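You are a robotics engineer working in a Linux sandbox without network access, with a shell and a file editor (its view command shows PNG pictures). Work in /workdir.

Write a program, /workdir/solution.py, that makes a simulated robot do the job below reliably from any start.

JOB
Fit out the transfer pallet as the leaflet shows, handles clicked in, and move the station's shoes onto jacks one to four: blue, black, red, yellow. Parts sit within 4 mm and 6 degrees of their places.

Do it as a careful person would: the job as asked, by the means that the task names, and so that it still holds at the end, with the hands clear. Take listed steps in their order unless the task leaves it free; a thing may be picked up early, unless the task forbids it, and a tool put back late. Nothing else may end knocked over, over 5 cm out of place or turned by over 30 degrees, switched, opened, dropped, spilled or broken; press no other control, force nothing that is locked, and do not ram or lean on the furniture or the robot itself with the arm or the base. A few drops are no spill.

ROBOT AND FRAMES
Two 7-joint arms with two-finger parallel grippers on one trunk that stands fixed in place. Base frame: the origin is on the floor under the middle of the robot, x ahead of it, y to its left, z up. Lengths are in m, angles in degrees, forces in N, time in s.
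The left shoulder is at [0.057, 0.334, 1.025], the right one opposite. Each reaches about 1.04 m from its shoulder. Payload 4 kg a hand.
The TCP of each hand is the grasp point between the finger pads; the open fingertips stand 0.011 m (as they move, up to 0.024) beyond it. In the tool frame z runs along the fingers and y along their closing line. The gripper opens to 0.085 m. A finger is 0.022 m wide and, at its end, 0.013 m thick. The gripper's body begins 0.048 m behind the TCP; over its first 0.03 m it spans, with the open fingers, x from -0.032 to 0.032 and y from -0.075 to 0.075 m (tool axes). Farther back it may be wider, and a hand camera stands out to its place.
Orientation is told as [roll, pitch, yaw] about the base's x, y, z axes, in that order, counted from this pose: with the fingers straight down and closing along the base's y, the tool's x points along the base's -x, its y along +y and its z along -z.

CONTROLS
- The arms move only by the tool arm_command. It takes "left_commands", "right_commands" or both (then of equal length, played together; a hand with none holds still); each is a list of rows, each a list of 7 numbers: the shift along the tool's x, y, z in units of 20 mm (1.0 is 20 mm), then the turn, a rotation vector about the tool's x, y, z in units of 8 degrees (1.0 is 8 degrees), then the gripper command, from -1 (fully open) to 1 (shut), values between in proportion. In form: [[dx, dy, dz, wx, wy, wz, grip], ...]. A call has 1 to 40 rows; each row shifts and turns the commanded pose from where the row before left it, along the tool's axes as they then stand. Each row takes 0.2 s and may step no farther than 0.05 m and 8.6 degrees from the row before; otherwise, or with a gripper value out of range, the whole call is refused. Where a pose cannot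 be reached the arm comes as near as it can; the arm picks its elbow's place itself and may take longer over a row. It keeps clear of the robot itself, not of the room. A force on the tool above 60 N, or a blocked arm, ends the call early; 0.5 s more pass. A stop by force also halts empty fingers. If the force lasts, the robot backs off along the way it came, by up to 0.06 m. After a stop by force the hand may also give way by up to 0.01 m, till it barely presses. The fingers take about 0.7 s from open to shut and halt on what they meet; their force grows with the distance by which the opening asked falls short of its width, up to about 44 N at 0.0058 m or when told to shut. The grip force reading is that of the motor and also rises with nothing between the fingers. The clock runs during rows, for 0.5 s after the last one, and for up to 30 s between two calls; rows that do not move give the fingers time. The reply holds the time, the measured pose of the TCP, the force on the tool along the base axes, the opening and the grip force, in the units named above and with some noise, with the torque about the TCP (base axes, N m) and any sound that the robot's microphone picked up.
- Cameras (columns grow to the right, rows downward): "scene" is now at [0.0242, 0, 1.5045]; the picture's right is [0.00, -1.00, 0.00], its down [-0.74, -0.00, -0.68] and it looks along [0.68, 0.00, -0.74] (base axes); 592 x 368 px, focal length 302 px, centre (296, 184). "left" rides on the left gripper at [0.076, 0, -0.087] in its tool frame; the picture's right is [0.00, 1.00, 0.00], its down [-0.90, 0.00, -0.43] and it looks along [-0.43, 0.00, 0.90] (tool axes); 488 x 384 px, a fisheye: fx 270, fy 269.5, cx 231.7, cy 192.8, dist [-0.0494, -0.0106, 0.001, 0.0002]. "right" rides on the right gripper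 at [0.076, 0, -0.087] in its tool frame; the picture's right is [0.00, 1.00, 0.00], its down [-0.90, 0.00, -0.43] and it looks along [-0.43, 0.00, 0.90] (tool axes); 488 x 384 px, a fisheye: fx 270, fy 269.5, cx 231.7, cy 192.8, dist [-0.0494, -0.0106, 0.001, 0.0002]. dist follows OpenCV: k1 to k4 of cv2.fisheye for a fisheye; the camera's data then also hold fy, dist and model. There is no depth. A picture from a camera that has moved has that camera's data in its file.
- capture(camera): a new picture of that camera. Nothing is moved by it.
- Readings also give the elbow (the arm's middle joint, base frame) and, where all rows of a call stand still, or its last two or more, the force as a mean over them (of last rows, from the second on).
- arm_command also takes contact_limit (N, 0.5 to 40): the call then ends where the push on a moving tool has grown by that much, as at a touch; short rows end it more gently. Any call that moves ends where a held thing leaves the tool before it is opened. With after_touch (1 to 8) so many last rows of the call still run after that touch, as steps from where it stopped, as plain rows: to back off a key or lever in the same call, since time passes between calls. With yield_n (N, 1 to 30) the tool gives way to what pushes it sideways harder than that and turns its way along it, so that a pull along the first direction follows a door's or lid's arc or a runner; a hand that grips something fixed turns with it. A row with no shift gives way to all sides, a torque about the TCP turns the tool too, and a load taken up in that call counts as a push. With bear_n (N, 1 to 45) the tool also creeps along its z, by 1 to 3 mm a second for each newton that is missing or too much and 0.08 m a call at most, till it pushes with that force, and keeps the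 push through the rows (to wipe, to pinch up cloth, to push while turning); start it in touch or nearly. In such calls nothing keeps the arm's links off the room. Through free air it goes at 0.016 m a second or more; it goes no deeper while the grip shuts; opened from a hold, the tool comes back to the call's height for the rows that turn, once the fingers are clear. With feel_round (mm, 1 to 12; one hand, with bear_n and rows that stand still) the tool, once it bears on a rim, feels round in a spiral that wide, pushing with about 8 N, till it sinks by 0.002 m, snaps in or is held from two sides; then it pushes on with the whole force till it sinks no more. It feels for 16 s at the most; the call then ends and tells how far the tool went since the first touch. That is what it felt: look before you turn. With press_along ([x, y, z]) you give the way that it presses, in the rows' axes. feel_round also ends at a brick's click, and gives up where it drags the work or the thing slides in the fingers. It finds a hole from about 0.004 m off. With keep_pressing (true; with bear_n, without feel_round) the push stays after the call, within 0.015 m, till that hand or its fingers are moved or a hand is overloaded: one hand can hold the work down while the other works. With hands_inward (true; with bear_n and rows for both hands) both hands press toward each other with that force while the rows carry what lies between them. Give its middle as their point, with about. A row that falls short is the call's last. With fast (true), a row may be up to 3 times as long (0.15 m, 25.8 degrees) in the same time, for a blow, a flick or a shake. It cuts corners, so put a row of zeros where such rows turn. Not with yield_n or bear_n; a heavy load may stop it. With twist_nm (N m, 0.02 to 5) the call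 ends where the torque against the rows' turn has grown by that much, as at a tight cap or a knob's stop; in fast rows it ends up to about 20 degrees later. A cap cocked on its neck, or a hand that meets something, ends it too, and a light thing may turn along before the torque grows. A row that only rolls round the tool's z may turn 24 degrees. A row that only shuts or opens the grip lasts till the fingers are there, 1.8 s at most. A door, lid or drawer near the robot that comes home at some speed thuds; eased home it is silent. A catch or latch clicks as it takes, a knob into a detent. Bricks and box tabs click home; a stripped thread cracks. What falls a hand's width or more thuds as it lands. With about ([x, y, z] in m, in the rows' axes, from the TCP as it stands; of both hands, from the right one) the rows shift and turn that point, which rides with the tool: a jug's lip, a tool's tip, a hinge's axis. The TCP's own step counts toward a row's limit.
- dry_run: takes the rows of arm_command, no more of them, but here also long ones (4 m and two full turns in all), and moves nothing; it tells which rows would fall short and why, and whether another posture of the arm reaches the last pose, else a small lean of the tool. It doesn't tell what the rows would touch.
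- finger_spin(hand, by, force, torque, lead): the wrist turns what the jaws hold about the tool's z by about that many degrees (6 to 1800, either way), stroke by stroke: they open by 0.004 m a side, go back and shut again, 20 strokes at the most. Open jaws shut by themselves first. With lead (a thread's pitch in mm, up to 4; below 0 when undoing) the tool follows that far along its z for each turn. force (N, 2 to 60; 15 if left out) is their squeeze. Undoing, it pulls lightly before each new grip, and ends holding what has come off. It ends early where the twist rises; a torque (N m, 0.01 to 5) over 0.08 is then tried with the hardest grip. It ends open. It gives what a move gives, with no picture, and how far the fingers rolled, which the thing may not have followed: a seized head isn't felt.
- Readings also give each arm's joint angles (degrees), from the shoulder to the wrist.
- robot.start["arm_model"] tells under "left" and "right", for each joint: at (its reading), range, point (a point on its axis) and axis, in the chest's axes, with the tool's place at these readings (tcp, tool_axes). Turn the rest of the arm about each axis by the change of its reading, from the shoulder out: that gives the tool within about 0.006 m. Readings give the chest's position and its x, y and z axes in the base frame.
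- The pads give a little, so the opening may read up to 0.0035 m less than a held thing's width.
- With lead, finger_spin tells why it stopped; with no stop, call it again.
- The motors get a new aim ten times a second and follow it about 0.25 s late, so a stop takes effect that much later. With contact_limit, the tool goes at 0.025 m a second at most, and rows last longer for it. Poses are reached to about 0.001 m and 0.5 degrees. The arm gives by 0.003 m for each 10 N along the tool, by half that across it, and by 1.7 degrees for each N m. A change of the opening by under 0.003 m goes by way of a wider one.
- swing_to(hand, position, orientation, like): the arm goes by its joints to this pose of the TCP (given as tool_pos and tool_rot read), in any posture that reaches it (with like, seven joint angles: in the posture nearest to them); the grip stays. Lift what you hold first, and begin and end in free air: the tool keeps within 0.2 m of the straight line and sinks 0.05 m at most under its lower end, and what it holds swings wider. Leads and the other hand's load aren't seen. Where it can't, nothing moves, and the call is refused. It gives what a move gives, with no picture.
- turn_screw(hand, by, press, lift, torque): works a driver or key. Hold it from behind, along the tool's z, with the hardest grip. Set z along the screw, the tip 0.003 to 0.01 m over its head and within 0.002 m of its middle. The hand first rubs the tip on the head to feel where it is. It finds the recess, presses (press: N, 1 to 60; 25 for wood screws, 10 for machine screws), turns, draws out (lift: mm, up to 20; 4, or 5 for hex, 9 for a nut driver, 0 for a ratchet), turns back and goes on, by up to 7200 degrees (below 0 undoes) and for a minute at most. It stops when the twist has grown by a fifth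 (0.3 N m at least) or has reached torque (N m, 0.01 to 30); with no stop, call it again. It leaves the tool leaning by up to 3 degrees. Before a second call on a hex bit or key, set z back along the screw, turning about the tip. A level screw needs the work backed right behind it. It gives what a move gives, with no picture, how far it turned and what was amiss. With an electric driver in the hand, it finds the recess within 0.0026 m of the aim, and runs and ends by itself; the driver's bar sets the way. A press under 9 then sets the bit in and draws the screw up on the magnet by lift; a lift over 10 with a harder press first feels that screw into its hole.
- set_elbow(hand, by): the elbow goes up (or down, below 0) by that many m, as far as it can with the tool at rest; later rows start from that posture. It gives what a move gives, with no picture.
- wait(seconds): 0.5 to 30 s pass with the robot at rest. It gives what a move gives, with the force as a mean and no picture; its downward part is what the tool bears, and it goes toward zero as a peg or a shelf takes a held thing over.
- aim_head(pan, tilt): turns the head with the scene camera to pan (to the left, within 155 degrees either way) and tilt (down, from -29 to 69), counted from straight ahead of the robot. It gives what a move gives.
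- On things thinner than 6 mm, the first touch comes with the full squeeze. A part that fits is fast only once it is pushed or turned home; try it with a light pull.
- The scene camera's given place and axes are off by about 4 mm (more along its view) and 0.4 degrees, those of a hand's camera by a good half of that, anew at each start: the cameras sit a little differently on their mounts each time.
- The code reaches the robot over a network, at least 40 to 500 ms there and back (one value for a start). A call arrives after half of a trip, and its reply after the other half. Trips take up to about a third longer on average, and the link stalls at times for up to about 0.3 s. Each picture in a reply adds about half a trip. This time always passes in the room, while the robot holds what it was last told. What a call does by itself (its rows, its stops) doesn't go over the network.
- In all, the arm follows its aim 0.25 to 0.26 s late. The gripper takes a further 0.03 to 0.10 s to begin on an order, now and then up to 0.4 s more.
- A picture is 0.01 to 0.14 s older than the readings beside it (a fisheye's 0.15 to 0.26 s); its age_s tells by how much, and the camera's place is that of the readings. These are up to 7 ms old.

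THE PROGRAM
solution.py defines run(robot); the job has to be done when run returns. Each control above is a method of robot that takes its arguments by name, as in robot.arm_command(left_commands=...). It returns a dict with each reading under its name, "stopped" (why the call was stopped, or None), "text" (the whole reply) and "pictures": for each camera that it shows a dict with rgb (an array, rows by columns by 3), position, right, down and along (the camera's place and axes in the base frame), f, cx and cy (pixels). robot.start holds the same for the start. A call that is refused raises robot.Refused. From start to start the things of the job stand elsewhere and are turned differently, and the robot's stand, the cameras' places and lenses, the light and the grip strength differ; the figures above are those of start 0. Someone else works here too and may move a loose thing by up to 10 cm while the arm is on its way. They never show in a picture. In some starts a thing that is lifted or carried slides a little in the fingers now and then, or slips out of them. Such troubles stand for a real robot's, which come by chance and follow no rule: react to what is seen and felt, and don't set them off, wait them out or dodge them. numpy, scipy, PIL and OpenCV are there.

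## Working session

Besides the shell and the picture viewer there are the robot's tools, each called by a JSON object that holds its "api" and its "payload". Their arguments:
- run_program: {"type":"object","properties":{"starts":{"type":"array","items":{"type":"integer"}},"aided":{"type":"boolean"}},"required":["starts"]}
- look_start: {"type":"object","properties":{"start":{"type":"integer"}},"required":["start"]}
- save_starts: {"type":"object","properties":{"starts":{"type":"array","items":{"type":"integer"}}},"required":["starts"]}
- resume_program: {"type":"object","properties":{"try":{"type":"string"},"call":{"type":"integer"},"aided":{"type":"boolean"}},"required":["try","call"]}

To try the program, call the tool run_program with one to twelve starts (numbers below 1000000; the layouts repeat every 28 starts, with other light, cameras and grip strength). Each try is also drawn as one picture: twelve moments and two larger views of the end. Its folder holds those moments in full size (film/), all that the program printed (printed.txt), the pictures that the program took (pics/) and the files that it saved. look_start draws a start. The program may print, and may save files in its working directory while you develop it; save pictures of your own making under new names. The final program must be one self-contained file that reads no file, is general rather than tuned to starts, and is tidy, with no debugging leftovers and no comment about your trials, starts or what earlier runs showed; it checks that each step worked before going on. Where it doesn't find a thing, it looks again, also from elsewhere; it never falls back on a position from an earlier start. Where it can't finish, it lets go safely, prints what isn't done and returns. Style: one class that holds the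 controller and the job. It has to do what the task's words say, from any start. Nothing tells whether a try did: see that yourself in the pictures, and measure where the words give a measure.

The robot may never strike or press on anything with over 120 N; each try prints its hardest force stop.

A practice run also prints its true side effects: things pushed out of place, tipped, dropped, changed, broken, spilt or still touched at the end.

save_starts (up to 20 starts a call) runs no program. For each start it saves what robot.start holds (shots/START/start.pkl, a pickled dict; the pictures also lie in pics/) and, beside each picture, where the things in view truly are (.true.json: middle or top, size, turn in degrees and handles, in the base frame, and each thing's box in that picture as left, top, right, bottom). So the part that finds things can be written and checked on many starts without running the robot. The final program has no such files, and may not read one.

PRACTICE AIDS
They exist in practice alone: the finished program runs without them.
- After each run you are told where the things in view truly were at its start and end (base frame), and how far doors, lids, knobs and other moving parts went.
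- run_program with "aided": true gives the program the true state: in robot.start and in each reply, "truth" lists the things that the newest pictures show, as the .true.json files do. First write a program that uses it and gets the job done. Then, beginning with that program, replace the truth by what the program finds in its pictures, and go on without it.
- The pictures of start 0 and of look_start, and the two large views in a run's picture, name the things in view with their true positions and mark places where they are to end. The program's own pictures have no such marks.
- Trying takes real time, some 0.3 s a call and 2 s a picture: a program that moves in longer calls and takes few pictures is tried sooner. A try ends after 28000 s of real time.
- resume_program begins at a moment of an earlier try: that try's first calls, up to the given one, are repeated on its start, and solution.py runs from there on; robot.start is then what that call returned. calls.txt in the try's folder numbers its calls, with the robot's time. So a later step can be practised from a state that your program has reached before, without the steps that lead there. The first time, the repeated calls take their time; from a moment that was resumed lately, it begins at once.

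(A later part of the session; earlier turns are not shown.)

```bash
cd /workdir; sed -n 1,345p src/55_job.py
```

```text
    # ------------------------------------------------------------ moving

    def measured(self, hand):
        return pose(self.reply[hand + '_tool_pos'], turn('xyz', *self.reply[hand + '_tool_rot']) @ FINGERS_DOWN)

    def width(self, hand):
        return self.reply[hand + '_gripper_width']

    def force(self, hand):
        return np.array(self.reply[hand + '_wrist_force'])

    def load(self, hand):
        return next((part for part in self.parts if part.hand == hand), None)

    def set_aim(self, hand, tool):
        self.aim[hand] = tool
        if part := self.load(hand):
            part.frame = tool @ part.hold

    def take(self, reply):
        self.reply = reply
        self.listen(reply)

    def listen(self, reply):
        """A snap or a pop comes from the handle that is nearest to a hand."""
        snap, pop = reply['text'].rfind('snap'), reply['text'].rfind('pop')
        handles = [part for part in self.parts if part.kind == 'handle' and part.frame is not None]
        if snap != pop and handles:
            handle = min(handles, key=lambda part: min(apart(part.frame, tool)[0] for tool in self.aim.values()))
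            handle.clicked, handle.presses = snap > pop, 0

    def pause(self):
        self.take(self.robot.wait(seconds=0.5))

    def send(self, hand, poses, **limits):
        """Takes a hand through poses that lie a row apart; False if it was stopped on the way."""
        for first in range(0, len(poses), 40):
            chunk = poses[first:first + 40]
            steps = inverse(np.r_[self.aim[hand][None], chunk[:-1]]) @ chunk
            rows = np.c_[steps[:, :3, 3] / 0.02, np.degrees(spin_of(steps[:, :3, :3])) / 8,
                         np.full(len(chunk), 1 - 2 * self.opening[hand] / WIDEST)]
            self.take(self.robot.arm_command(**{hand + '_commands': rows.tolist()}, **limits))
            astray = self.reply['stopped'] or 'out of reach' in self.reply['text']
            self.set_aim(hand, self.measured(hand) if astray else chunk[-1])
            self.feel_load(hand)
            if astray:
                return False
        return True

    def feel_load(self, hand):
        """Notices when a part has left the fingers, or has slid so far that they hold it by a thinner place."""
        part = self.load(hand)
        if part and self.width(hand) < 0.35 * part.width:
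            part.slips += 1
            part.shunned.append((hand, part.grip, 1.5 * (part.last[2, 2] < 0.9999)))
            self.pause()
            if self.width(hand) > 0.003:
                part.width, part.unsure = self.width(hand) + 0.001, True
                raise RuntimeError(f'the {part.name} has slid far in the fingers')
            self.lose(part)
            raise RuntimeError(f'the {part.name} has left the {hand} hand')

    def glide(self, hand, goal, stride=0.02, **limits):
        return self.send(hand, sweep(self.aim[hand], goal, stride=stride), **limits)

    def set_opening(self, hand, opening):
        if opening != self.opening[hand]:
            self.opening[hand] = opening
            self.send(hand, np.array([self.aim[hand]] * 2))

    def relief(self, hand, *others):
        """How high a hand and its load have to pass over each cell of the plan, to clear all things and the other hands."""
        heights = np.zeros(PLAN.shape[:2], np.float32)
        if self.inland is not None:
            points = np.concatenate([self.obstacles(self.load(hand)), *(carry(self.aim[other], hand_shape(85).skin) for other in others)])
            blind = not self.load(hand) or any(part.frame is None for part in self.parts)
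            heights[self.inland > -0.03] = self.bench + (0.11 if blind else 0.005)
            np.maximum.at(heights, plan_cells(points), points[:, 2])
        return cv2.dilate(heights, cv2.getStructuringElement(cv2.MORPH_ELLIPSE, (9, 9))) + 0.022

    def body(self, hand):
        """Points on a hand and on what it holds, in the tool frame."""
        part, skin = self.load(hand), hand_shape(round(self.width(hand) / MM)).skin
        return np.r_[skin, carry(part.hold, part.shape.probes)] if part else skin

    def headroom(self, hand, tools):
        """By how much each tool pose has to be raised to pass over all that is under the hand and its load."""
        return under(self.relief(hand, OTHER[hand]), carry(tools, self.body(hand)))

    def travel(self, hand, goal):
        """Up, over all that stands between, and down to a pose."""
        for attempt in range(3):
            if alike(self.aim[hand], goal, 0.004, 2):
                return
            joints = self.reply[hand + '_joint angles']
            if attempt or joints[1] < 0 or abs(joints[2]) > 75 and not self.load(hand):
                self.unwind(hand)
            twist, stride = SIDE[hand] * self.reply[hand + '_joint angles'][6], 0.025 if self.load(hand) else 0.035
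            path = course(hand, self.aim[hand], goal, twist, stride)
            needed = maximum_filter(path[:, 2, 3] + self.headroom(hand, path), 3, mode='nearest')
            path[:, 2, 3] = np.minimum(np.maximum.accumulate(needed), np.maximum.accumulate(needed[::-1])[::-1])
            self.send(hand, through(self.aim[hand], *(within_reach(hand, tool) for tool in path), goal, stride=stride))
            if self.reply['stopped']:
                self.glide(hand, shifted(self.aim[hand], 0.03 * UP), contact_limit=10)
                raise RuntimeError(f'the {hand} arm has met something')
        if not alike(self.aim[hand], goal, 0.008, 4):
            raise RuntimeError(f'the {hand} hand did not get where it was sent')

    def unwind(self, hand):
        """Lifts a hand clear and brings its arm back to the posture with the elbow up."""
        self.glide(hand, within_reach(hand, shifted(self.aim[hand], UP * self.headroom(hand, shifted(self.aim[hand], -UP * 0.06)))))
        tool = self.aim[hand]
        _, roll, bend, twist = posture(hand, tool)
        like = [-SIDE[hand] * bearing(hand, backed(tool, WRIST)[:3, 3]), 35, 0, 80, SIDE[hand] * roll, bend, SIDE[hand] * twist]
        try:
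            self.take(self.robot.swing_to(hand=hand, position=tool[:3, 3].tolist(), like=np.array(like).tolist(),
                                          orientation=Rotation.from_matrix(tool[:3, :3] @ FINGERS_DOWN).as_euler('xyz', degrees=True).tolist()))
        except self.robot.Refused:
            self.take(self.robot.set_elbow(hand=hand, by=0.3))
        self.set_aim(hand, self.measured(hand))
        self.feel_load(hand)

    def call_on(self, hand):
        """Gets the other arm out of this one's way."""
        self.travel(OTHER[hand], home(OTHER[hand]))

    def back_off(self, hand, distance=APPROACH):
        self.glide(hand, backed(self.aim[hand], distance), stride=0.01)

    def relax(self, hand, idle):
        """Gives way to what pushes a hand sideways."""
        for _ in range(2):
            self.pause()
            push = (self.force(hand) - idle) * (1, 1, 0)
            if np.linalg.norm(push) < 2.5:
                break
            self.glide(hand, shifted(self.aim[hand], np.clip(0.25 * MM * push, -0.003, 0.003)))

    # ------------------------------------------------------------ seeing

    def look(self, camera):
        self.pause()
        reply = self.robot.capture(camera=camera)
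        self.listen(reply)
        picture = reply['pictures'][camera]
        self.pictures += 1
        view = develop(picture, self.gains[camera])
        self.gains[camera], view.camera = view.gain, camera
        frame = pose(picture['position'], Rotation.from_matrix(np.c_[picture['right'], picture['down'], picture['along']]).as_matrix())
        if camera in HANDS:
            tool = frame @ inverse(CAMERA)
            self.set_aim(camera, pose((tool + self.measured(camera))[:3, 3] / 2, tool[:3, :3]))
            self.feel_load(camera)
            frame = self.aim[camera] @ CAMERA
        view.frame, view.hands = frame @ self.mounts[camera], []
        for hand, tool in self.aim.items():
            elbow = np.array(self.reply[hand + '_elbow'])
            view.hands += [(hand_shape(round(self.width(hand) / MM)), tool), limb(shoulder(hand), elbow), limb(elbow, backed(tool, WRIST)[:3, 3])]
        return expect(view, self.things())

    def render(self, views, *without):
        return [expect(view, self.things(*without)) for view in views]

    def look_from(self, hand, tools):
        views = []
        for tool in tools:
            self.travel(hand, tool)
            self.set_opening(hand, WIDEST)
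            views.append(self.look(hand))
        return views

    def look_round(self, hand, point, count=3):
        self.call_on(hand)
        return self.look_from(hand, unlike(hand, vantages(hand, point, 0.24, self.bench + 0.15, self.pictures)[:130], count))

    def tour(self):
        """Pictures of all that the arms can reach, from the head and from both hands; each tour takes them a little differently."""
        for hand in HANDS:
            self.travel(hand, home(hand))
        views = [self.look('scene')]
        for hand, sideways in (('left', (0.47, 0.15)), ('right', (-0.5, -0.15))):
            points = [(0.59, sideways[0], 0), (0.78, 0.85 * sideways[0], 0), (0.78, 0.7 * sideways[1], 0), (0.59, sideways[1], 0)]
            points = points + UP * (self.bench + 0.02) + np.random.default_rng(self.pictures).uniform(-0.03, 0.03, (4, 3)) * (0.5, 1, 0)
            self.call_on(hand)
            views += self.look_from(hand, [looking_at(point, pointing(tilt), 0.33) for point, tilt in zip(points, (20, 32, 32, 20))])
        return views

    def survey(self):
        """Finds the pallet, calibrates the cameras on it, then finds all else."""
        views = self.tour()
        pallet = find_fixture(views, 'pallet', self.bench + PALLET_HEIGHT * MM, 0.55, 0.95)
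        if pallet.quality < 0.15:
            raise RuntimeError('the pallet is not in the pictures')
        for hand in HANDS[::-1]:
            views += self.look_round(hand, carry(pallet.frame, (0, 0.07 * SIDE[hand] + 0.07, 0)), 4)
        frame, errors = calibrate(views, shape_of('pallet'), pallet.frame)
        for view in views:
            view.frame = view.frame @ errors[view.camera]
        if fit(views, shape_of('pallet'), frame, leeway(*[0.1] * 6), reaches=(2,))[1] < 0.45:
            raise RuntimeError('what looked like the pallet does not fit its shape')
        self.mounts = {camera: mount @ errors[camera] for camera, mount in self.mounts.items()}
        self.settle_in(views, frame)

    def settle_in(self, views, frame):
        self.fixtures = {'pallet': SimpleNamespace(shape=shape_of('pallet'), frame=frame)}
        x, self.bench = frame[0, 3], frame[2, 3] - PALLET_HEIGHT * MM
        self.inland = bench_map(views, self.bench)
        for kinds in (['shoe'], TELLTALES):
            for name, (height, nearest, farthest) in FIXTURES.items():
                wide = self.render(views[:9], self.fixtures.get(name))
                found = find_fixture(wide, name, self.bench + height * MM, x + nearest, x + farthest)
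                self.fixtures[name] = SimpleNamespace(shape=shape_of(name), frame=found.frame)
            self.locate(views, kinds)
        self.refit(views, 'station', leeway(5, 5, 1, 0.01, 0.01, 2))

    def refit(self, views, name, errors):
        """Fits a fixture anew, and looks for it if it does not show where it was; what stands in the pallet goes with it."""
        fixture = self.fixtures[name]
        seen = judged(views, fixture.shape, *fit(self.render(views, fixture), fixture.shape, fixture.frame, errors, reaches=(6, 4, 3, 2, 2)))
        if seen.agreeing < 0.3 and seen.covered > 0.1:
            x, _, height = fixture.frame[:3, 3]
            seen = find_fixture(self.render([*views, self.look('scene')], fixture), name, height, x - 0.12, x + 0.12)
        if seen.agreeing > 0.35:
            before = fixture.frame
            for part in [self.filler(*place) for place in PLACES if name == 'pallet']:
                if part:
                    part.frame = seen.frame @ inverse(before) @ part.frame
            fixture.frame = seen.frame
            if not alike(before, seen.frame, 0.015, 5):
                raise RuntimeError(f'the {name} has moved')

    def lose(self, part):
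        if part.hand:
            part.last = shifted(part.frame, UP * (self.bench - part.frame[2, 3]))
        elif part.frame is not None:
            part.last = part.frame
        part.frame, part.hand, part.hunch = None, None, part.last

    def review(self, views, *without):
        """Checks the resting parts that show well, shoes first. One that has moved a little is placed anew; one that is gone
        counts as lost, unless a lost shoe may be hiding it."""
        self.render(views)
        for part in self.things(*self.fixtures.values(), *without)[::-1]:
            close = [view for view in views if np.linalg.norm(view.frame[:3, 3] - part.frame[:3, 3]) < 0.42]
            shoes = self.shoes_over(part)
            if not close or part.hand or part.clicked or resemblance(close, part.shape, part.frame)[1] < 0.4 or any(map(self.is_placed, shoes)):
                continue
            stays = judged(close, part.shape, *fit(self.render(close, part), part.shape, part.frame, leeway(*[0.15] * 6), reaches=(3, 2)))
            if stays.match < PLAIN:
                seen = polish(close, part.shape, [part.frame], self.ground()) if len(close) > 2 else judged(
                    close, part.shape, *fit(close, part.shape, part.frame, leeway(2, 2, 2, 1.5, 1.5, 2), reaches=(5, 3, 2)))
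                bar = STILL - 0.15 * bool(shoes)
                if len(close) > 2 and seen.match > max(stays.match + 0.1, 0.55) and not sits(part, seen.frame, 0.003, 4):
                    part.frame = self.grounded(seen.frame)
                elif missing(part, stays, bar) and (len(close) > 2 or missing(part, seen, bar)):
                    if part.kind == 'shoe' or not any(shoe.searches < 2 for shoe in self.lost('shoe')):
                        self.lose(part)
            self.render(close)

    def shoes_over(self, part):
        point = carry(part.frame, part.shape.middle)
        shoes = [other for other in self.parts if other.kind == 'shoe' != part.kind and other.frame is not None and not other.hand]
        return [shoe for shoe in shoes if np.linalg.norm((carry(shoe.frame, shoe.shape.probes) - point)[:, :2], axis=1).min() < 0.015]

    def locate(self, views, kinds=TELLTALES):
        """Finds lost parts in the views: first where they would be expected, then wherever their colours show."""
        inside, ground = self.inland[::2, ::2] > -0.01, self.ground()
        spots = PLAN[::2, ::2][inside.any(axis=1)][:, inside.any(axis=0)]
        grid = (spots[:, :, None] + UP * (self.bench + np.arange(0.006, 0.15, 0.012))[:, None]).astype(np.float32)
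        for kind in kinds:
            shape, tried = shape_of('leather' if kind == 'shoe' else kind), []
            hints = [[part.last] for part in self.lost(kind) if part.last is not None]
            hints += [[self.fixtures['station'].frame @ jack] for jack in JACKS if kind == 'shoe']
            for number in range(5):
                names = [part.name for part in self.lost(kind)]
                if not names:
                    break
                self.render(views)
                paints = [paint for paint in TELLTALES[kind] if number and (paint not in SHOE_ORDER or paint in names)]
                seeds = [(paint, seed) for paint in paints for seed in clusters(views, [paint], grid, shape.radius / 0.06, len(names) + 2 * number - 2)]
                for paint, seed in seeds:
                    if all(paint != old or np.linalg.norm(seed - spot) > 0.02 for old, spot in tried) and (close := nearest_views(views, seed)):
                        tried.append((paint, seed))
                        hints.append(find_near(close, shape, seed, paint, ground))
                finds = [polish(close, shape, frames, ground) for frames in hints if (close := nearest_views(views, carry(frames[0], shape.middle)))]
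                finds = [found.frame for found in sorted(finds, key=merit_of, reverse=True) if found.quality > 0.6 * SURE]
                hints = [[frame] for frame in finds if self.plausible(shape, frame) and not self.adopt(views, kind, shape, frame, SURE + 0.1 * (number < 2))]
            for part, (frame,) in zip(self.lost(kind), hints):
                part.hunch = frame

    def ground(self):
        return ground_map(self.fixtures, self.bench)

    def lost(self, kind):
        return [part for part in self.parts if part.kind == kind and part.frame is None]

    def plausible(self, shape, frame):
        """Whether a thing could rest at a pose: on the bench or on something else, and not inside it."""
        points = carry(frame, shape.skin)
        gaps = cKDTree(self.obstacles()).query(points, distance_upper_bound=0.01)[0]
        lowest = points[:, 2].min() - self.bench
        return (self.inland[plan_cells(carry(frame, shape.middle))] > -0.015 and lowest > -0.006 and buried(shape, frame, self.ground()) < 0.08
                and min(lowest, gaps.min()) < 0.006 and (gaps < 0.004).mean() < 0.4)

    def adopt(self, views, kind, shape, frame, bar):
        """Gives a find of some quality to the lost part that it looks like; on the leaflet, or where the fingers have shut on
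        nothing, it has to be better."""
        lost = self.lost(kind)
        close = self.render(nearest_views(views, carry(frame, shape.middle))) if lost else []
        if not close:
            return False
        found = refine(close, shape, frame, reaches=(3, 2))
        if kind == 'shoe':
            colour = max(SHOE_ORDER, key=lambda name: resemblance(close, shape_of(name), frame, [name])[0] - 0.15 * (name == 'black'))
            lost = [part for part in lost if part.name == colour]
        on_leaflet = cKDTree(carry(self.fixtures['leaflet'].frame, shape_of('leaflet').skin)).query(carry(frame, shape.probes))[0] < 0.015
        bar += 0.15 * (on_leaflet.mean() > 0.25 or any(kind == own != 'shoe' and apart(frame, old)[0] < 0.03 for own, old in self.phantoms))
        if not lost or found.quality < bar or found.covered < 0.9:
            return False
        part = min(lost, key=lambda part: np.inf if part.last is None else apart(part.last, frame)[0])
        unmoved = part.last is not None and apart(part.last, frame)[0] < 0.004
        part.clicked, part.alarms = part.clicked and unmoved, (part.alarms + 1) * unmoved
        part.frame, part.searches = self.grounded(found.frame), 0
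        return True

    def grounded(self, frame):
        """The pose, at the exact height of the ground, a socket or a jack if it stands upright about that high."""
        ground = self.ground()[plan_cells(frame[:3, 3])]
        jacks = self.bench + np.array([STATION_HEIGHT + PLATE_TOP - STATION_SINK, PALLET_HEIGHT + PLATE_TOP - SOCKET_DEPTH]) * MM
        drop = min(frame[2, 3] - np.r_[ground, max(ground - SOCKET_DEPTH * MM, self.bench), jacks], key=abs)
        return shifted(frame, -UP * drop) if frame[2, 2] > 0.9999 and abs(drop) < (0.004 if ground > self.bench else 0.007) else frame

    def search(self, part):
        """Looks for a part where it was last or where something like it has shown and, if that has failed, everywhere."""
        part.searches += 1
        if part.hunch is None or part.searches % 2 == 0:
            views = self.tour()
        else:
            point = carry(part.hunch, part.shape.middle)
            views = self.look_round('left' if point[1] > 0.03 else 'right', point, 4) + [self.look('scene')]
        self.refit(views, 'pallet', leeway(2, 2, 1, 0.01, 0.01, 0.5))
        for _ in range(2):
            self.review(views)
            if any(other.frame is None for other in self.parts):
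                self.locate(views)
```

```bash
cd /workdir; sed -n 346,683p src/55_job.py
```

```text
    def check(self):
        """A last look at the pallet from several sides."""
        views = self.look_round('right', self.on_pallet(pose((0, 0, 0.04)))[:3, 3], 4)
        self.refit(views, 'pallet', leeway(2, 2, 1, 0.01, 0.01, 0.5))
        self.review(views)

    # ------------------------------------------------------------ handling

    def fetch(self, part, plan):
        part.moves += 1
        pinned = part.kind == 'shoe' and part.frame[2, 2] > 0.99
        if plan.cost > 2 * LAST_RESORT and not pinned or part.slips > 2 and part.frame[2, 2] < 0.93:
            push = self.way_out(part)
            if np.isfinite(push.cost) and (not np.isfinite(plan.cost) or push.frees and part.pushes < 2 + part.moves / 3):
                return self.push(part, push)
        if not np.isfinite(plan.cost):
            self.lose(part)
            raise RuntimeError(f'no grip gets the {part.name} on its way')
        hand = plan.hand
        self.call_on(hand)
        self.travel(hand, backed(part.frame @ plan.grip.frame, APPROACH))
        self.close_on(hand, part, plan.grip)
        part.last = part.frame
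        self.attach(hand, part, plan.grip)
        self.lift(part)
        self.sight_load(part)

    def lift(self, part):
        """Lifts a part out of where it rests. Where it catches it is rocked a little, and in the end left there."""
        hand, start, force = part.hand, self.aim[part.hand], 40 if part.clicked else 15
        part.clicked, part.presses = False, 0
        for _ in range(8):
            self.send(hand, through(self.aim[hand], *(within_reach(hand, tool) for tool in self.way_up(part)), stride=0.005), contact_limit=force)
            if not self.reply['stopped']:
                return
            self.glide(hand, nudged(start, self.chance.normal(size=6) * leeway(0, 0, 0, 2, 2, 2), part.last), stride=0.005)
        self.glide(hand, start)
        part.shunned.append((hand, part.grip, 4))
        self.let_go(part)
        raise RuntimeError(f'the {part.name} is stuck')

    def close_on(self, hand, part, grip):
        """From the start of the way in: looks, goes in, looks again and shuts the fingers on a part."""
        try:
            self.set_opening(hand, grip.opening)
            for arrived in (False, True):
                self.sight_part(hand, part, arrived)
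                tool = part.frame @ grip.frame
                if not arrived:
                    self.glide(hand, backed(tool, APPROACH))
                if not self.glide(hand, tool, stride=0.005, contact_limit=6) and not alike(self.aim[hand], tool, 0.004, 4):
                    part.shunned.append((hand, grip.frame, 4))
                    raise RuntimeError(f'the {hand} hand met something on its way to the {part.name}')
            self.set_opening(hand, 0.0)
            width = self.width(hand)
            if not max(0.004, grip.width - 0.010) < width < grip.width + 0.007:
                part.shunned.append((hand, grip.frame, 4))
                self.set_opening(hand, grip.opening)
                if not part.hand:
                    self.phantoms += [(part.kind, part.frame)] * (width < 0.004)
                    self.lose(part)
                raise RuntimeError(f'the {hand} hand did not shut on the {part.name}')
        except RuntimeError:
            self.back_off(hand)
            raise

    def sight_part(self, hand, part, arrived):
        """Measures a part in a picture from the hand that is to take it, and checks on what stands around it."""
        view = self.look(hand)
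        fresh = not arrived and not part.hand
        if fresh:
            known = len(self.things())
            self.review([view], part)
            if len(self.things()) < known:
                raise RuntimeError(f'something near the {part.name} has moved')
        seen = (track if fresh else follow)(self.render([view], part), part.shape, part.frame, *self.doubt(part, fresh))
        if seen.covered > 0.1 and missing(part, seen, STILL if fresh else STILL - 0.17):
            if not part.hand:
                self.lose(part)
            raise RuntimeError(f'the {part.name} is not where it was')
        middle, before, part.frame = pose(part.shape.middle), part.frame, seen.frame
        if not alike(before @ middle, part.frame @ middle, 0.008, 10):
            raise RuntimeError(f'the {part.name} has shifted')

    def doubt(self, part, fresh):
        """How far a part may be from where it is thought to be: not tilted if it stands upright, and a shoe that has just
        been seen on a pin can only turn about that. Returns errors and their axes."""
        sideways = 7 if fresh else 2.5
        if part.hand or part.frame[2, 2] < 0.9999:
            return leeway(sideways, sideways, 2, 2, 2, sideways), None
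        if part.kind == 'shoe' and not fresh:
            return leeway(0.1, 0.1, 0.01, 0.01, 0.01, sideways), part.frame
        return leeway(sideways, sideways, 0.01 if part.kind == 'shoe' else 1.5, 0.01, 0.01, sideways), None

    def attach(self, hand, part, grip):
        """Measures a part in the shut fingers before it is moved."""
        view, = self.render([self.look(hand)], part)
        seen = follow([view], part.shape, part.frame, *self.doubt(part, False))
        part.hand, part.grip, part.width, part.misses = hand, grip.frame, self.width(hand) + 0.001, 0
        self.note_hold(part, seen.frame if seen.match > STILL - 0.1 else part.frame, view)

    def note_hold(self, part, frame, view):
        """Keeps how a part lies in the hand, and how it looks from there so that a slide will show."""
        part.frame, part.hold, part.unsure = frame, inverse(self.aim[part.hand]) @ frame, False
        part.seeming = as_seen(view, part.shape, frame)
        seen = judged([view], part.seeming, *fit([view], part.seeming, frame, leeway(*[0.1] * 6), reaches=(2,)))
        part.bar = min(seen.match - 0.15, 0.66 if part.kind == 'rest' else 0.55)

    def play(self, part):
        """How a held part may have moved between the pads: mostly down, or about their closing line. Returns errors and their axes."""
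        pads = backed(self.aim[part.hand], 0.01 - fingertip(part.width))
        down = np.degrees(np.arctan2(-pads[2, 0], -pads[2, 2]))
        return leeway(2.5, 0.5, 4, 0.6, 9 if part.kind == 'shoe' else 5, 0.8), pads @ pose(rotation=turn('y', down))

    def sight_load(self, part):
        """Follows a small slide of a held part in that hand's picture; after a large one its pose is unsure."""
        view, = self.render([self.look(part.hand)], part)
        seen = follow([view], part.seeming, part.frame, *self.play(part))
        part.unsure |= seen.match < part.bar or not alike(seen.frame, part.frame, 0.012, 9)
        sagged = part.kind == 'shoe' and abs(spin_of(seen.frame[:3, :3] @ part.frame[:3, :3].T) @ self.aim[part.hand][:3, 1]) > np.radians(1.2)
        if seen.match > part.bar and (sagged or edge_shift(view, part.seeming, part.frame, seen.frame) > 2.5):
            part.frame, part.hold = seen.frame, inverse(self.aim[part.hand]) @ seen.frame
        return view

    def measure_load(self, part):
        """Measures a part that is held between the arms in pictures from both hands; False if it does not show there."""
        other = OTHER[part.hand]
        tools = vantages(other, carry(part.frame, part.shape.middle), 0.17 + 1.2 * part.shape.radius, self.bench + 0.13, self.pictures)
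        clear = self.headroom(other, tools) == 0
        views = self.look_from(other, unlike(other, tools[clear & np.isfinite(reaching_over(other, tools))][:80], 2 + part.unsure))
        views = self.render(views + [self.look(part.hand)], part)
        errors, axes = self.play(part)
        errors = np.hypot(errors, leeway(1, 1.5, 1, 2, 1, 2))
        seen = track(views, part.shape, part.frame, errors, axes)
        if seen.match < PLAIN:
            seen = max(seen, track(views, part.shape, part.frame, errors * (3, 1.5, 2, 3, 5, 3), axes), key=merit_of)
        self.note_hold(part, seen.frame, views[-1])
        return seen.match > STILL - 0.05

    def inspect(self, part):
        """Shows a held part to the other hand, tipping it as little as may be."""
        hand = part.hand
        tools = self.meeting_spots(part) @ inverse(part.hold)
        tool = tools[(reaching_over(hand, tools) - 10 * ATTITUDES[:, 2] @ part.frame[2, :3]).argmin()]
        self.call_on(hand)
        self.travel(hand, within_reach(hand, shifted(tool, UP * self.headroom(hand, tool))))
        return self.measure_load(part)

    def deliver(self, part):
        part.moves += 0.5
        part.shunned += [(part.hand, part.grip, 1.5)] * bool(part.unsure)
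        if part.moves > MOST_MOVES + 1 or part.unsure and not self.inspect(part):
            return self.abandon(part)
        goals, clear_of = part.errand
        plan = self.plan(part, goals if part.moves < MOST_MOVES and part.misses < 2 else [], clear_of=clear_of)
        if not np.isfinite(plan.cost):
            self.abandon(part)
        elif plan.taking:
            self.hand_over(part, plan)
        else:
            self.set_down(part, plan)

    def hand_over(self, part, plan):
        def skins(frame):
            taken = frame @ plan.taking.frame
            return np.concatenate([carry(tool, self.body(taker)) for tool in (taken, backed(taken, 2 * APPROACH))])

        giver, taker = part.hand, OTHER[part.hand]
        self.call_on(giver)
        given, taken, relief = plan.target @ inverse(part.hold), plan.target @ plan.taking.frame, self.relief(giver)
        shifts = np.array(list(product((-0.06, -0.03, 0, 0.03), (-0.06, -0.03, 0, 0.03, 0.06), [0.0])))
        shifts[:, 2] = under(relief, np.r_[carry(given, self.body(giver)), skins(plan.target)] + shifts[:, None])
        effort = sum(strain(hand, shifted(tool, shifts)).clip(0, 20) for hand, tool in ((giver, given), (taker, taken), (taker, backed(taken, APPROACH))))
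        self.travel(giver, within_reach(giver, shifted(given, shifts[(effort + 15 * np.linalg.norm(shifts, axis=1)).argmin()])))
        before = part.hold
        if not self.measure_load(part):
            return self.abandon(part)
        if not alike(before @ plan.taking.frame, part.hold @ plan.taking.frame, 0.008, 8) or under(relief, skins(part.frame)) > 0.02:
            return
        try:
            self.travel(taker, within_reach(taker, backed(part.frame @ plan.taking.frame, 2 * APPROACH)))
            self.glide(taker, backed(part.frame @ plan.taking.frame, APPROACH), contact_limit=8)
            self.close_on(taker, part, plan.taking)
        except RuntimeError:
            part.shunned.append((taker, plan.taking.frame, 4))
            raise
        release = part.width + SLACKS[0][0]
        self.attach(taker, part, plan.taking)
        self.set_opening(giver, min(release, WIDEST))
        self.back_off(giver, 2 * APPROACH)
        self.call_on(taker)
        self.sight_load(part)

    def set_down(self, part, plan):
        """Brings a part over its place, lowers it till it sits, and lets go."""
        hand, target = part.hand, plan.target
        hover = UP * (target.depth + 0.018)
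        self.call_on(hand)
        self.travel(hand, shifted(target.frame, hover) @ inverse(part.hold))
        for spiral in (5, 8):
            seat = self.line_up(part, target, hover)
            if not alike(inverse(part.hold), plan.grip.frame, 0.006, 4.5):
                return
            if self.insert(part, seat, target, spiral):
                break
            self.glide(hand, shifted(self.aim[hand], UP * (hover[2] - self.height_over(part, seat))), stride=0.005)
        else:
            part.misses, part.unsure = part.misses + 1, True
            part.shunned += [(hand, inverse(part.hold), 4)] * (part.misses > 1)
            part.moves += 2 * (part.misses > 2)
            raise RuntimeError(f'the {part.name} does not go into its place')
        part.hand, part.frame, part.alarms, part.slips = None, seat, 0, 0
        if target.base == 'pallet':
            self.setbacks = 0
            for other in self.parts:
                other.moves = min(other.moves, MOST_MOVES - 4)
        self.set_opening(hand, plan.release)
        self.back_off(hand)
        view = self.look(hand)
        if part.kind == 'shoe' and target.depth:
            seen = track(self.render([view], part), part.shape, seat, *self.doubt(part, False))
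            part.frame = seen.frame if seen.match > PLAIN else seat
        self.review([view])

    def line_up(self, part, target, hover):
        """Measures part and place in one picture taken from over the place; returns the part's pose when it sits."""
        hand, seat = part.hand, target.frame
        for _ in range(3):
            view = self.sight_load(part)
            if part.unsure:
                raise RuntimeError(f'the {part.name} has slid in the fingers')
            if target.base:
                self.refit([view], target.base, leeway(1.5, 1.5, 0.5, 0.01, 0.01, 0.2))
                seat = self.fixtures[target.base].frame @ target.local
            goal = shifted(seat, hover) @ inverse(part.hold)
            if alike(self.aim[hand], goal, 0.008, 3):
                break
            self.glide(hand, goal, stride=0.006)
        return seat

    def height_over(self, part, seat):
        return (self.measured(part.hand) @ part.hold)[2, 3] - seat[2, 3]

    def bear_down(self, hand, poses, force, **how):
        """Takes a hand through poses while it pushes straight down."""
        self.send(hand, poses, bear_n=force, press_along=(-UP @ self.aim[hand][:3, :3]).tolist(), **how)
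        self.set_aim(hand, self.measured(hand))

    def insert(self, part, seat, target, spiral):
        """Lowers a part till it touches, feels for the hole if that is the rim, and presses it home; True if it is in."""
        hand, tool = part.hand, seat @ inverse(part.hold)
        snapping = part.kind == 'handle' and target.base

        def on_rim():
            return self.height_over(part, seat) > max(target.depth - 0.006, 0.005)

        def home():
            return part.clicked if snapping else self.height_over(part, seat) < 0.0025

        self.set_aim(hand, self.measured(hand))
        idle = self.force(hand)
        self.send(hand, through(self.aim[hand], shifted(tool, UP * (target.depth + 0.01)), shifted(tool, -UP * 0.008), stride=0.0015), contact_limit=3)
        if target.depth and on_rim():
            touch = self.height_over(part, seat)
            self.bear_down(hand, self.aim[hand][None], 3, feel_round=spiral)
            if touch > target.depth + 0.002 and touch - self.height_over(part, seat) > 0.75 * target.depth:      # it hangs lower than it seemed
                part.frame = shifted(part.frame, UP * (target.depth - touch))
                part.hold = inverse(self.aim[hand]) @ part.frame
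        for force in (6, 10) if target.depth else ():
            if not home() and not on_rim():
                self.relax(hand, idle)
                self.glide(hand, shifted(self.aim[hand], -UP * (self.height_over(part, seat) + (force + 4) * MM)), stride=0.0015, contact_limit=force)
        if part.clicked:
            return True
        if abs(self.height_over(part, seat)) > 0.004:
            self.sight_load(part)
        if part.kind == 'shoe' and target.depth and not on_rim():
            self.relax(hand, idle)
            frame = self.measured(hand) @ part.hold
            self.glide(hand, pose(frame[:3, 3], turn('z', heading(seat) - heading(frame))) @ pose(-frame[:3, 3]) @ self.aim[hand])
        return not target.depth or not part.unsure and self.height_over(part, seat) < (0.005 if part.kind in ('post', 'rest') else 0.008)

    def abandon(self, part):
        """Lowers a part that has nowhere to go, as it is held, onto a free spot of the bench and lets go."""
        hand, middle = part.hand, carry(part.frame, part.shape.middle)
        spots = PLAN[::5, ::5][self.inland[::5, ::5] > 0.05] + UP * self.bench
        gaps = cKDTree(self.obstacles(part)).query(spots, distance_upper_bound=0.1)[0]
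        prices = 4 * ramp(gaps, 0.1, 0.02) + 8 * ramp(self.inland[plan_cells(spots)], 0.16, 0.05) + np.linalg.norm(spots - middle, axis=1)
        prices += 8 * ramp(spots[:, 0], FARTHEST - 0.06, FARTHEST + 0.1)
        height = middle[2] - carry(self.aim[hand], self.body(hand))[:, 2].min()
        tools = pose(spots[:, None] + UP * (height + 0.03), turn('z', range(-90, 91, 30))) @ pose(-middle) @ self.aim[hand]
        prices = (prices[:, None] + strain(hand, tools).clip(0, 20) + strain(hand, shifted(tools, UP * 0.1)).clip(0, 20)).ravel()
        best = np.argsort(prices)[:500]
        tools = tools.reshape(-1, 4, 4)[best]
        tool = tools[(prices[best] + 60 * self.headroom(hand, tools)).argmin()]
        with suppress(RuntimeError):
            self.call_on(hand)
            self.travel(hand, shifted(tool, UP * self.headroom(hand, tool)))
        lowest = carry(self.aim[hand], self.body(hand))[:, 2].min()
        self.glide(hand, shifted(self.aim[hand], UP * (self.bench - 0.01 - lowest)), stride=0.004, contact_limit=3)
        self.let_go(part)

    def let_go(self, part):
        """Opens the hand where a part bears on something; how it then lies has to be looked for."""
        hand, part.hand = part.hand, None
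        self.lose(part)
        self.set_opening(hand, min(part.width + SLACKS[0][0], WIDEST))
        self.back_off(hand)

    def poke(self, plan, way, force):
        """Brings the shut fingertips to a pose, goes on along a way till they push with a force, and backs off."""
        self.call_on(plan.hand)
        self.travel(plan.hand, backed(plan.tool, APPROACH))
        self.set_opening(plan.hand, 0.0)
        if self.glide(plan.hand, plan.tool, stride=0.005, contact_limit=5):
            self.glide(plan.hand, shifted(plan.tool, way), stride=0.004, contact_limit=force)
            self.glide(plan.hand, shifted(self.aim[plan.hand], -0.006 * unit(way)))
        self.back_off(plan.hand)

    def press(self, part):
        """Presses a handle that stands in its holes till it clicks."""
        part.presses += 1
        points = carry(part.frame, [(x, 0, part.shape.vertices[:, 2].max() + 0.012) for x in (0, -0.015, 0.015)])
        plan = self.poking(part, points, (0, 1, 1), np.zeros(3))
        if np.isfinite(plan.cost):
            self.poke(plan, -UP * 0.035, 10 + 10 * part.presses)

    def push(self, part, plan):
        """Pushes a part along the bench, then looks where it has got to."""
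        part.pushes, part.slips = part.pushes + 1, min(part.slips, 1)
        self.poke(plan, plan.way, 8)
        part.frame = shifted(part.frame, 0.7 * plan.way)
        self.lose(part)


def run(robot):
    Job(robot).run()
```

```bash
cd /workdir; ls runs | tail -12; grep -n -i "left the tool\|has met" -r runs/028*/printed.txt | head; d=$(ls -d runs/028*229*); sed -n 195,204p $d/calls.txt | cut -c1-300; cat dev/trace.py | head -80
```

```text
026_start218
027_start218
028_start222
028_start223
028_start224
028_start225
028_start226
028_start227
028_start228
028_start229
028_start230
028_start231
runs/028_start229/printed.txt:3:Setback: the right arm has met something
195 430.1 s arm_command
196 431.4 s wait
197 431.6 s capture
198 433.9 s arm_command
199 435.1 s wait
200 436.1 s arm_command
201 438.1 s arm_command
202 443.7 s arm_command
203 444.9 s wait
204 445.2 s capture

import pickle, time, base64, zlib, traceback
np.set_printoptions(precision=1, suppress=True, linewidth=220)
LOG = open('log.txt', 'w')
RESUME = None
STOP_AFTER = None
STATES = None
START = None
SETBACKS, MOST_SETBACKS_DEV, FLOOR = [], 18, {}


def log(*a):
    LOG.write(' '.join(str(v) for v in a) + '\n'); LOG.flush()


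def ypr(f):
    return Rotation.from_matrix(f[:3, :3]).as_euler('ZYX', degrees=True)


def vec(v, d=1):
    return '[' + ' '.join('%g' % (round(float(x), d) + 0) for x in v) + ']'


def show(f):
    return vec(f[:3, 3] * 1000, 0) + vec(ypr(f), 0)


def delta(a, b, axes=None):
    R = np.eye(3) if axes is None else axes[:3, :3]
    return vec((b - a)[:3, 3] @ R * 1000) + vec(np.degrees(spin_of(b[:3, :3] @ a[:3, :3].T)) @ R)


class Proxy:
    def __init__(s, robot):
        s.r, s.start, s.Refused, s.n, s.t, s.pic, s.truth = robot, robot.start, robot.Refused, 0, 0, None, None

    def __getattr__(s, name):
        def call(**k):
            s.n += 1
            rep = getattr(s.r, name)(**k)
            s.t = rep.get('t', s.t)
            if name == 'capture':
                s.pic, s.truth = rep['pictures'][k['camera']], rep.get('truth')
                for t in s.truth or []:
                    kind = next((w for w in TELLTALES if w in t['name']), None)
                    if kind and t['centre'][2] < 0.1 and all(np.linalg.norm(np.subtract(t['centre'], c)) > 0.1 for c in FLOOR.setdefault(kind, [])):
                        FLOOR[kind].append(t['centre']); log('  #%d FLOOR' % s.n, kind)
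            extra = [l for l in rep['text'].split('\n') if l and not l.startswith(('t:', 'left_', 'right_', 'chest', 'head', 'left joints', 'right joints', 'stops so'))]
            extra = [l for l in extra if 'as much as was asked' not in l and not l.startswith('hardest press')]
            if name != 'capture' and extra:
                log('      #%d' % s.n, name, '!', ' / '.join(extra)[:300])
            return rep
        return call


def nameof(shape):
    return next(n for n in ('handle', 'post', 'rest', 'pallet', 'station', 'rack', 'leaflet', 'leather', *SHOE_ORDER) if shape_of(n).corners is shape.corners)


DEPTH = [0]


def logged(plain, label):
    def tracked(views, shape, start, errors, axes=None):
        DEPTH[0] += 1
        try:
            seen = plain(views, shape, start, errors, axes)
        finally:
            DEPTH[0] -= 1
        if not DEPTH[0]:
            mid = pose(shape.middle)
            log('    ' + label, nameof(shape), 'pic', '+'.join(str(v.number) for v in views), 'm%.2f l%.2f c%.1f' % (seen.match, seen.like, seen.covered),
                'pads' if axes is not None else 'base', delta(start @ mid, seen.frame @ mid, axes), truth_of(nameof(shape), seen.frame @ mid) if axes is None else '')
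            for v in views:
                pickle.dump((v.number, nameof(shape), start, errors, axes, seen.frame, [(nameof(t.shape), t.frame) for t in JOB.things() if t.shape.corners is not shape.corners or t.frame is not start]), TRACKS); TRACKS.flush()
        return seen
    return tracked


track, follow = logged(track, 'track'), logged(follow, 'follow')
```

```bash
cd /workdir; d=$(ls -d runs/028*229*); grep -n -i "push\|Setback\|fetch" $d/printed.txt | cut -c1-220 | head -80; cat dev/t66.py | head -40
```

```text
1:Setback: something near the post has moved
2:Setback: the post has left the right hand
3:Setback: the right arm has met something
4:Setback: the blue has left the right hand
5:Setback: the blue has slid in the fingers
6:Setback: the red has left the left hand
import sys; sys.path.insert(0,'/workdir/dev')
from replay import *
# after-release shoe yaw: fit vs truth
import re
rows=[]
for d in sorted(glob.glob('/workdir/runs/02[235]_*')):
    r=Run(d)
    if not r.pics: continue
    log=open(d+'/log.txt').read()
    for m in re.finditer(r'set_down cost \S+ pallet \[8\d\d -?\d+ 79\d\].*?#(\d+) insert -> True',log,re.S):
        n=min((k for k in r.looks if k>int(m.group(1))),default=None)
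        if n is None: continue
        v=r.view(n)
        sh=[t for t in v.things if t.name in SHOE_ORDER]
        t=min(sh,key=lambda t:np.linalg.norm(carry(t.frame,t.shape.middle)[:2]-v.aim[v.camera][:2,3]))
        if abs(t.frame[2,3]-0.799)>0.004: continue
        expect(v,[x for x in v.things if x is not t])
        s=track([v],t.shape,t.frame,leeway(0.5,0.5,0.01,0.01,0.01,5),t.frame)
        mid=carry(s.frame,t.shape.middle)
        T=min((x for x in v.truth if 'shoe' in x['name']),key=lambda x:np.linalg.norm(mid-x['centre']))
        ty=(T['yaw']+360)%360-180
        print(os.path.basename(d),n,t.name,'m%.2f'%s.match,'yaw %.1f'%ypr(s.frame)[0],'true',ty,'tilt',T['tilt'],np.round((mid-T['centre'])*1000,1),'seat',np.round((carry(t.frame,t.shape.middle)-T['centre'])*1000,1))
```

```bash
cd /workdir; d=runs/028_start229; grep -n "#200 " $d/log.txt | cut -c1-300; grep -n -i "push\|poke" $d/log.txt | cut -c1-260 | head -40; cat dev/ed.py
```

```text
106:      #200 arm_command ! stopped in row 1 (right hand): the held thing left the tool; the commanded pose is now the measured one
107:      #200 right n25 STOP [588.1 111.4 836.4] F[0.6 -0.8 1.4] w0.1 
237:  #458 t960 push blue [-87 50 0] cost 3.1 at [768 166 847] left tilt 15 az 30 str 0.4
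244:  #480 t1034 push blue [-87 50 0] cost 4.0 at [769 167 846] left tilt 15 az 30 str 0.4
251:  #501 t1095 push blue [-100 0 0] cost 4.9 at [766 173 850] left tilt 5 az -30 str 0.9
258:  #522 t1151 push blue [-97 26 0] cost 4.0 at [764 166 849] left tilt 15 az 30 str 0.4
265:  #543 t1204 push blue [-100 0 0] cost 5.0 at [766 173 849] left tilt 5 az -30 str 0.9
def sub(s,a,b,n=1):
    assert s.count(a)>=1,a
    assert n==0 or s.count(a)==n,(s.count(a),a)
    return s.replace(a,b)
def between(s,a,b,new):
    i=s.index(a); k=s.index(b,i) if b else len(s)
    return s[:i]+new+s[k:]
class F:
    def __init__(f,name):
        import glob; f.p=glob.glob('/workdir/src/%s*'%name)[0] if name[0].isdigit() else '/workdir/dev/'+name; f.s=open(f.p).read()
    def sub(f,a,b,n=1): f.s=sub(f.s,a,b,n); open(f.p,'w').write(f.s); return f
    def between(f,a,b,new): f.s=between(f.s,a,b,new); open(f.p,'w').write(f.s); return f
```

```bash
cd /workdir; d=runs/028_start229; sed -n 222,290p $d/log.txt | cut -c1-240; grep -l "push " runs/02[0-8]*/log.txt; grep -h -A3 " push " runs/02[0-8]*/log.txt | cut -c1-200 | head -100
```

```text
#409 t841 deliver blue
  #409 t841 set_down cost 2.3 pallet [819 -162 797][0 0 0] tilt 45 az -1 str 2.0
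      #410 arm_command ! stopped in row 8 (right hand): the held thing left the tool; the commanded pose is now the measured one
    #411 t846 lose blue [815 120 887][1 5 0]
  SETBACK the blue has left the right hand
#411 t846 search blue
    refit pallet None [0.4 -1.6 0.2][0 0 0.3]
    #427 t876 lose yellow [817 90 783][0 0 0]
#427 search -> blue yellow|  (327s)
#427 t876 search blue
    #430 t912 unwind left [15.1, 34.1, 80.2, 95.3, -48.2, 65.2, 44.0]
    #432 unwind -> [-43.9, 18.6, -12.9, 93.1, 4.5, 49.0, 0.0] 
    refit pallet None [0.2 1.2 0.5][0 0 -0.4]
#458 search -> | [753 239 763][43 16 46] (111s)
#458 t960 fetch blue [753 239 763][43 16 46] cost 91.1 left at [-132 13 68] z [-0.4 -0.9 0] y [0 0 1] w 33 o 60 tilt 59 az -89 str 0.0
  #458 t960 push blue [-87 50 0] cost 3.1 at [768 166 847] left tilt 15 az 30 str 0.4
      #463 left n25 STOP [754.4 166.8 873.3] F[2.3 -0.2 0.3] w0.0 8
    #465 t1010 lose blue [692 274 763][43 16 46]
#465 t1010 search blue
    refit pallet None [0.7 -1 -0.9][0 0 0.1]
#480 search -> | [754 240 762][43 15 46] (27s)
#480 t1034 fetch blue [754 240 762][43 15 46] cost 91.3 left at [-132 13 68] z [-0.4 -0.9 0] y [0 0 1] w 33 o 60 tilt 58 az -88 str 0.0
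  #480 t1034 push blue [-87 50 0] cost 4.0 at [769 167 846] left tilt 15 az 30 str 0.4
      #484 left n25 STOP [754.3 168.1 873.5] F[0.2 -0.5 -0.3] w0.2 8
    #486 t1069 lose blue [693 275 762][43 15 46]
#486 t1069 search blue
    refit pallet None [-0.5 -0.2 0.2][0 0 0]
#501 search -> | [754 240 763][43 15 45] (28s)
#501 t1095 fetch blue [754 240 763][43 15 45] cost 91.1 left at [-132 13 68] z [-0.4 -0.9 0] y [0 0 1] w 33 o 60 tilt 58 az -88 str 0.0
  #501 t1095 push blue [-100 0 0] cost 4.9 at [766 173 850] left tilt 5 az -30 str 0.9
      #505 left n25 STOP [757.3 171.4 877.8] F[-0.7 0.3 0.8] w0.0 8
    #507 t1130 lose blue [684 240 763][43 15 45]
#507 t1130 search blue
    refit pallet None [0 0 -0.1][0 0 0]
#522 search -> | [754 239 763][43 14 45] (21s)
#522 t1151 fetch blue [754 239 763][43 14 45] cost 91.1 left at [-132 13 68] z [-0.4 -0.9 0] y [0 0 1] w 33 o 60 tilt 58 az -87 str 0.0
  #522 t1151 push blue [-97 26 0] cost 4.0 at [764 166 849] left tilt 15 az 30 str 0.4
      #526 left n25 STOP [751.6 164.6 873.7] F[2.2 0 0.8] w0.0 8
    #528 t1180 lose blue [686 257 763][43 14 45]
#528 t1180 search blue
    refit pallet None [-0.4 0 0.7][0 0 -0.1]
#543 search -> | [754 240 762][43 15 45] (30s)
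#543 t1204 fetch blue [754 240 762][43 15 45] cost 91.3 left at [-132 13 68] z [-0.4 -0.9 0] y [0 0 1] w 33 o 60 tilt 58 az -88 str 0.0
  #543 t1204 push blue [-100 0 0] cost 5.0 at [766 173 849] left tilt 5 az -30 str 0.9
      #547 left n25 STOP [760.3 173 874.2] F[0.6 -0.3 0.3] w0.0 8
    #549 t1242 lose blue [684 240 762][43 15 45]
#549 t1242 search blue
    refit pallet None [0.7 0 -0.5][0 0 0.2]
#564 search -> | [754 239 763][43 14 45] (24s)
#564 t1264 fetch blue [754 239 763][43 14 45] cost 90.9 left at [-132 13 68] z [-0.4 -0.9 0] y [0 0 1] w 33 o 60 tilt 58 az -87 str 0.0
    track blue pic 568 m0.67 l0.80 c0.7 base [-1 0.9 0.4][-2.4 0.1 0.7] T[-0.5 -0.2 0.9] y-137 t47
    follow blue pic 572 m0.55 l0.63 c0.7 base [0.6 -0.2 -0.3][-1.1 1 0.6] T[0.2 -0.4 0.6] y-137 t47
    follow blue pic 576 m0.51 l0.62 c0.7 base [0.3 -0.2 0.1][-0.5 0.3 -0.3] T[0.5 0.4 0.7] y-137 t45
    #576 attach -> grip force 21.3 width 32.2 bar 0.45 
    follow blue pic 579 m0.33 l0.49 c0.7 pads [-4.9 0.2 0.1][0 -5.3 0.1] 
    #579 sight_load -> hold vs grip [0.8 1.2 0.9][-0.8 -0.5 -0.6] T[2.9 41.1 20.6] y-166 t50 UNSURE 
#579 t1321 deliver blue
  #579 t1321 inspect blue
    track blue pic 583+586+589+591 m0.69 l0.81 c2.2 pads [-11.2 -5.4 15.6][-0.2 -10.9 -4.9] 
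    track blue pic 583+586+589+591 m0.69 l0.81 c2.2 pads [-10.2 -5.5 17][-0.8 -10.5 -5.2] 
    #591 measure_load -> True hold vs grip [3.9 -4.2 19.8][-4.3 -11.4 -4.1] T[0.5 0.8 0.6] y-155 t50 bar 0.47 (18s)
  #591 t1346 hand_over cost 6.2 at [-17 -1 62] z [0.3 0 -0.9] y [0.1 -1 0] w 42 o 68
    track blue pic 596+599+601 m0.65 l0.78 c2.2 pads [-42.6 -0.6 29.4][-0.9 -46 -2.8] 
    track blue pic 596+599+601 m0.64 l0.79 c2.2 pads [-41.3 -1.1 30.2][0.1 -46 -1.8] 
    #601 measure_load -> True hold vs grip [-17.7 -4.8 66.8][-4.9 -57.4 -7.4] T[1.1 -0.9 1.8] y154 t55 bar 0.55 (11s)
#601 t1372 deliver blue
  #601 t1372 hand_over cost 5.9 at [-25 -1 56] z [0.5 0 -0.9] y [0.1 -1 0] w 43 o 69
    track blue pic 606+609+611 m0.63 l0.76 c2.3 pads [-0.6 -1 -0.3][-1 -1.1 0] 
    track blue pic 606+609+611 m0.63 l0.76 c2.3 pads [-0.6 -1.1 -0.2][-1.1 -1.1 0] 
runs/022_start155/log.txt
runs/022_start158/log.txt
runs/022_start163/log.txt
runs/022_start164/log.txt
runs/022_start165/log.txt
runs/022_start166/log.txt
runs/022_start181/log.txt
runs/023_start208/log.txt
runs/023_start210/log.txt
runs/025_start217/log.txt
runs/025_start218/log.txt
runs/028_start224/log.txt
runs/028_start225/log.txt
runs/028_start229/log.txt
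  #138 t287 push handle [-61 -35 0] cost 2.9 at [714 -90 771] right tilt 5 az 90 str 0.3
    #144 t332 lose handle [683 -96 748][133 -1 -63]
#144 t332 search handle
    refit pallet None [-0.6 -0.4 0.1][0 0 -0.1]
--
  #901 t2004 push blue [-10 39 0] cost 9.6 at [678 210 793] left tilt 25 az 30 str 0.0
    #907 t2047 lose blue [773 286 763][41 5 -80]
#907 t2047 search blue
    refit pallet None [0.4 0.8 -0.6][0 0 0.1]
--
  #922 t2068 push handle [-18 -68 0] cost 10.3 at [651 -62 745] left tilt 15 az -90 str 0.0
    #928 t2114 lose handle [684 -158 747][115 12 -75]
#928 t2114 search handle
    refit pallet None [0.7 0.1 0.4][0 0 -0.1]
--
  #301 t671 push post [-20 35 0] cost 4.9 at [865 -67 787] right tilt 25 az 30 str 0.9
      #305 right n10 STOP [840.9 -47.5 814.4] F[0 -0.3 0.1] w0.0 8
    #307 t716 lose post [826 -21 792][-28 -1 -135]
#307 t716 search post
--
  #322 t740 push post [68 18 0] cost 4.7 at [806 -19 793] right tilt 35 az 30 str 0.6
    #328 t786 lose post [882 -15 796][-32 1 -143]
#328 t786 search post
    refit pallet None [-0.7 -0.3 0.8][0 0 0]
--
  #786 t1728 push yellow [-39 10 0] cost 5.3 at [842 81 809] left tilt 25 az -30 str 0.3
    #792 t1772 lose yellow [777 62 802][19 -13 -83]
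#792 t1772 search yellow
    refit pallet None [1.1 0 -0.6][0 0 0]
--
  #142 t297 push handle [49 49 0] cost 6.1 at [584 -215 761] right tilt 5 az -90 str 0.0
      #146 right n18 STOP [596.2 -199.4 783.3] F[-0.1 0.3 -0.1] w0.0 8
    #148 t341 lose handle [590 -172 747][-82 0 -74]
#148 t341 search handle
--
  #163 t364 push handle [39 -10 0] cost 4.7 at [586 -191 760] right tilt 5 az 90 str 0.0
      #167 right n10 STOP [595.4 -197.5 783.1] F[-0.6 -1.3 -0.3] w0.0 8
    #169 t407 lose handle [592 -200 743][-90 0 -69]
#169 t407 search handle
--
  #184 t429 push handle [40 0 0] cost 5.2 at [594 -191 764] right tilt 5 az 0 str 0.2
      #188 right n10 STOP [595 -191.5 789] F[-2.8 -0.2 2.1] w0.0 8
    #190 t475 lose handle [595 -192 739][-90 0 -65]
#190 t475 search handle
--
  #205 t494 push handle [40 0 0] cost 4.2 at [586 -191 762] right tilt 5 az 90 str 0.0
      #209 right n10 STOP [596.9 -194.5 785.3] F[-1.3 0 0.5] w0.1 8
    #211 t537 lose handle [592 -192 745][-90 0 -71]
#211 t537 search handle
--
  #972 t1836 push red [35 20 0] cost 3.2 at [799 28 814] left tilt 25 az -30 str 0.0
    #979 t1876 lose red [896 33 827][-9 4 -164]
#979 t1876 search red
    refit pallet None [0.7 -0.3 0.1][0 0 0.3]
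--
  #1073 t2081 push red [39 10 0] cost 2.7 at [816 31 814] left tilt 25 az -30 str 0.1
      #1078 left n10 STOP [829.9 41.7 837.6] F[0.8 -0.2 0.3] w0.0 8
    #1080 t2110 lose red [915 16 826][-19 5 -166]
#1080 t2110 search red
--
  #509 t982 push black [-35 -20 0] cost 7.0 at [740 -12 801] left tilt 25 az -60 str 0.1
      #514 left n10 STOP [724.9 -8.8 827.1] F[-0.1 -0.3 -0.4] w0.0 8
    #516 t1032 lose black [743 -31 778][-51 -18 70]
#516 t1032 search black
--
  #531 t1057 push black [-39 -10 0] cost 9.7 at [801 -30 786] left tilt 25 az -60 str 1.0
    #537 t1106 lose black [739 -27 779][-52 -19 69]
#537 t1106 search black
    refit pallet None [0 -0.4 -0.6][0 0 0.1]
--
  #552 t1130 push black [0 100 0] cost 7.1 at [675 -102 793] left tilt 35 az 0 str 0.2
      #556 left n25 STOP [656.9 -10.8 813.1] F[-1.6 -2.3 1] w0.0 8
    #558 t1183 lose black [743 33 777][-69 -19 69]
#558 t1183 search black
--
  #602 t1200 push red [50 87 0] cost 6.7 at [851 -54 804] left tilt 35 az -30 str 0.4
      #606 left n25 STOP [857.7 -19.2 826.9] F[-0.2 -0.2 0.3] w0.0 8
    #608 t1233 lose red [869 112 826][166 -12 -112]
#608 t1233 search red
--
  #682 t1381 push red [40 0 0] cost 3.3 at [681 3 781] right tilt 15 az 30 str 0.1
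      #686 right n10 STOP [686.9 2.2 807.3] F[0.1 -0.9 -0.3] w0.2 8
    #688 t1403 lose red [749 33 801][-166 16 -112]
#688 t1403 search red
--
  #344 t832 push red [-40 0 0] cost 2.0 at [769 369 772] left tilt 15 az -30 str 0.0
    #351 t863 lose red [705 442 756][127 12 -80]
#351 t863 search red
    refit pallet None [0.8 0.9 0.2][0 0 0.1]
--
  #366 t892 push red [50 87 0] cost 2.5 at [667 328 778] left tilt 15 az -30 str 0.1
    #372 t921 lose red [705 498 756][157 12 -81]
#372 t921 search red
    refit pallet None [0.2 0 0][0 0 0.1]
--
  #308 t686 push rest [0 -40 0] cost 2.4 at [631 -24 763] left tilt 5 az -90 str 0.2
    #315 t728 lose rest [647 -169 750][-168 -6 87]
#315 t728 search rest
    refit pallet None [0 -1.9 0.4][0 0 0]
--
```

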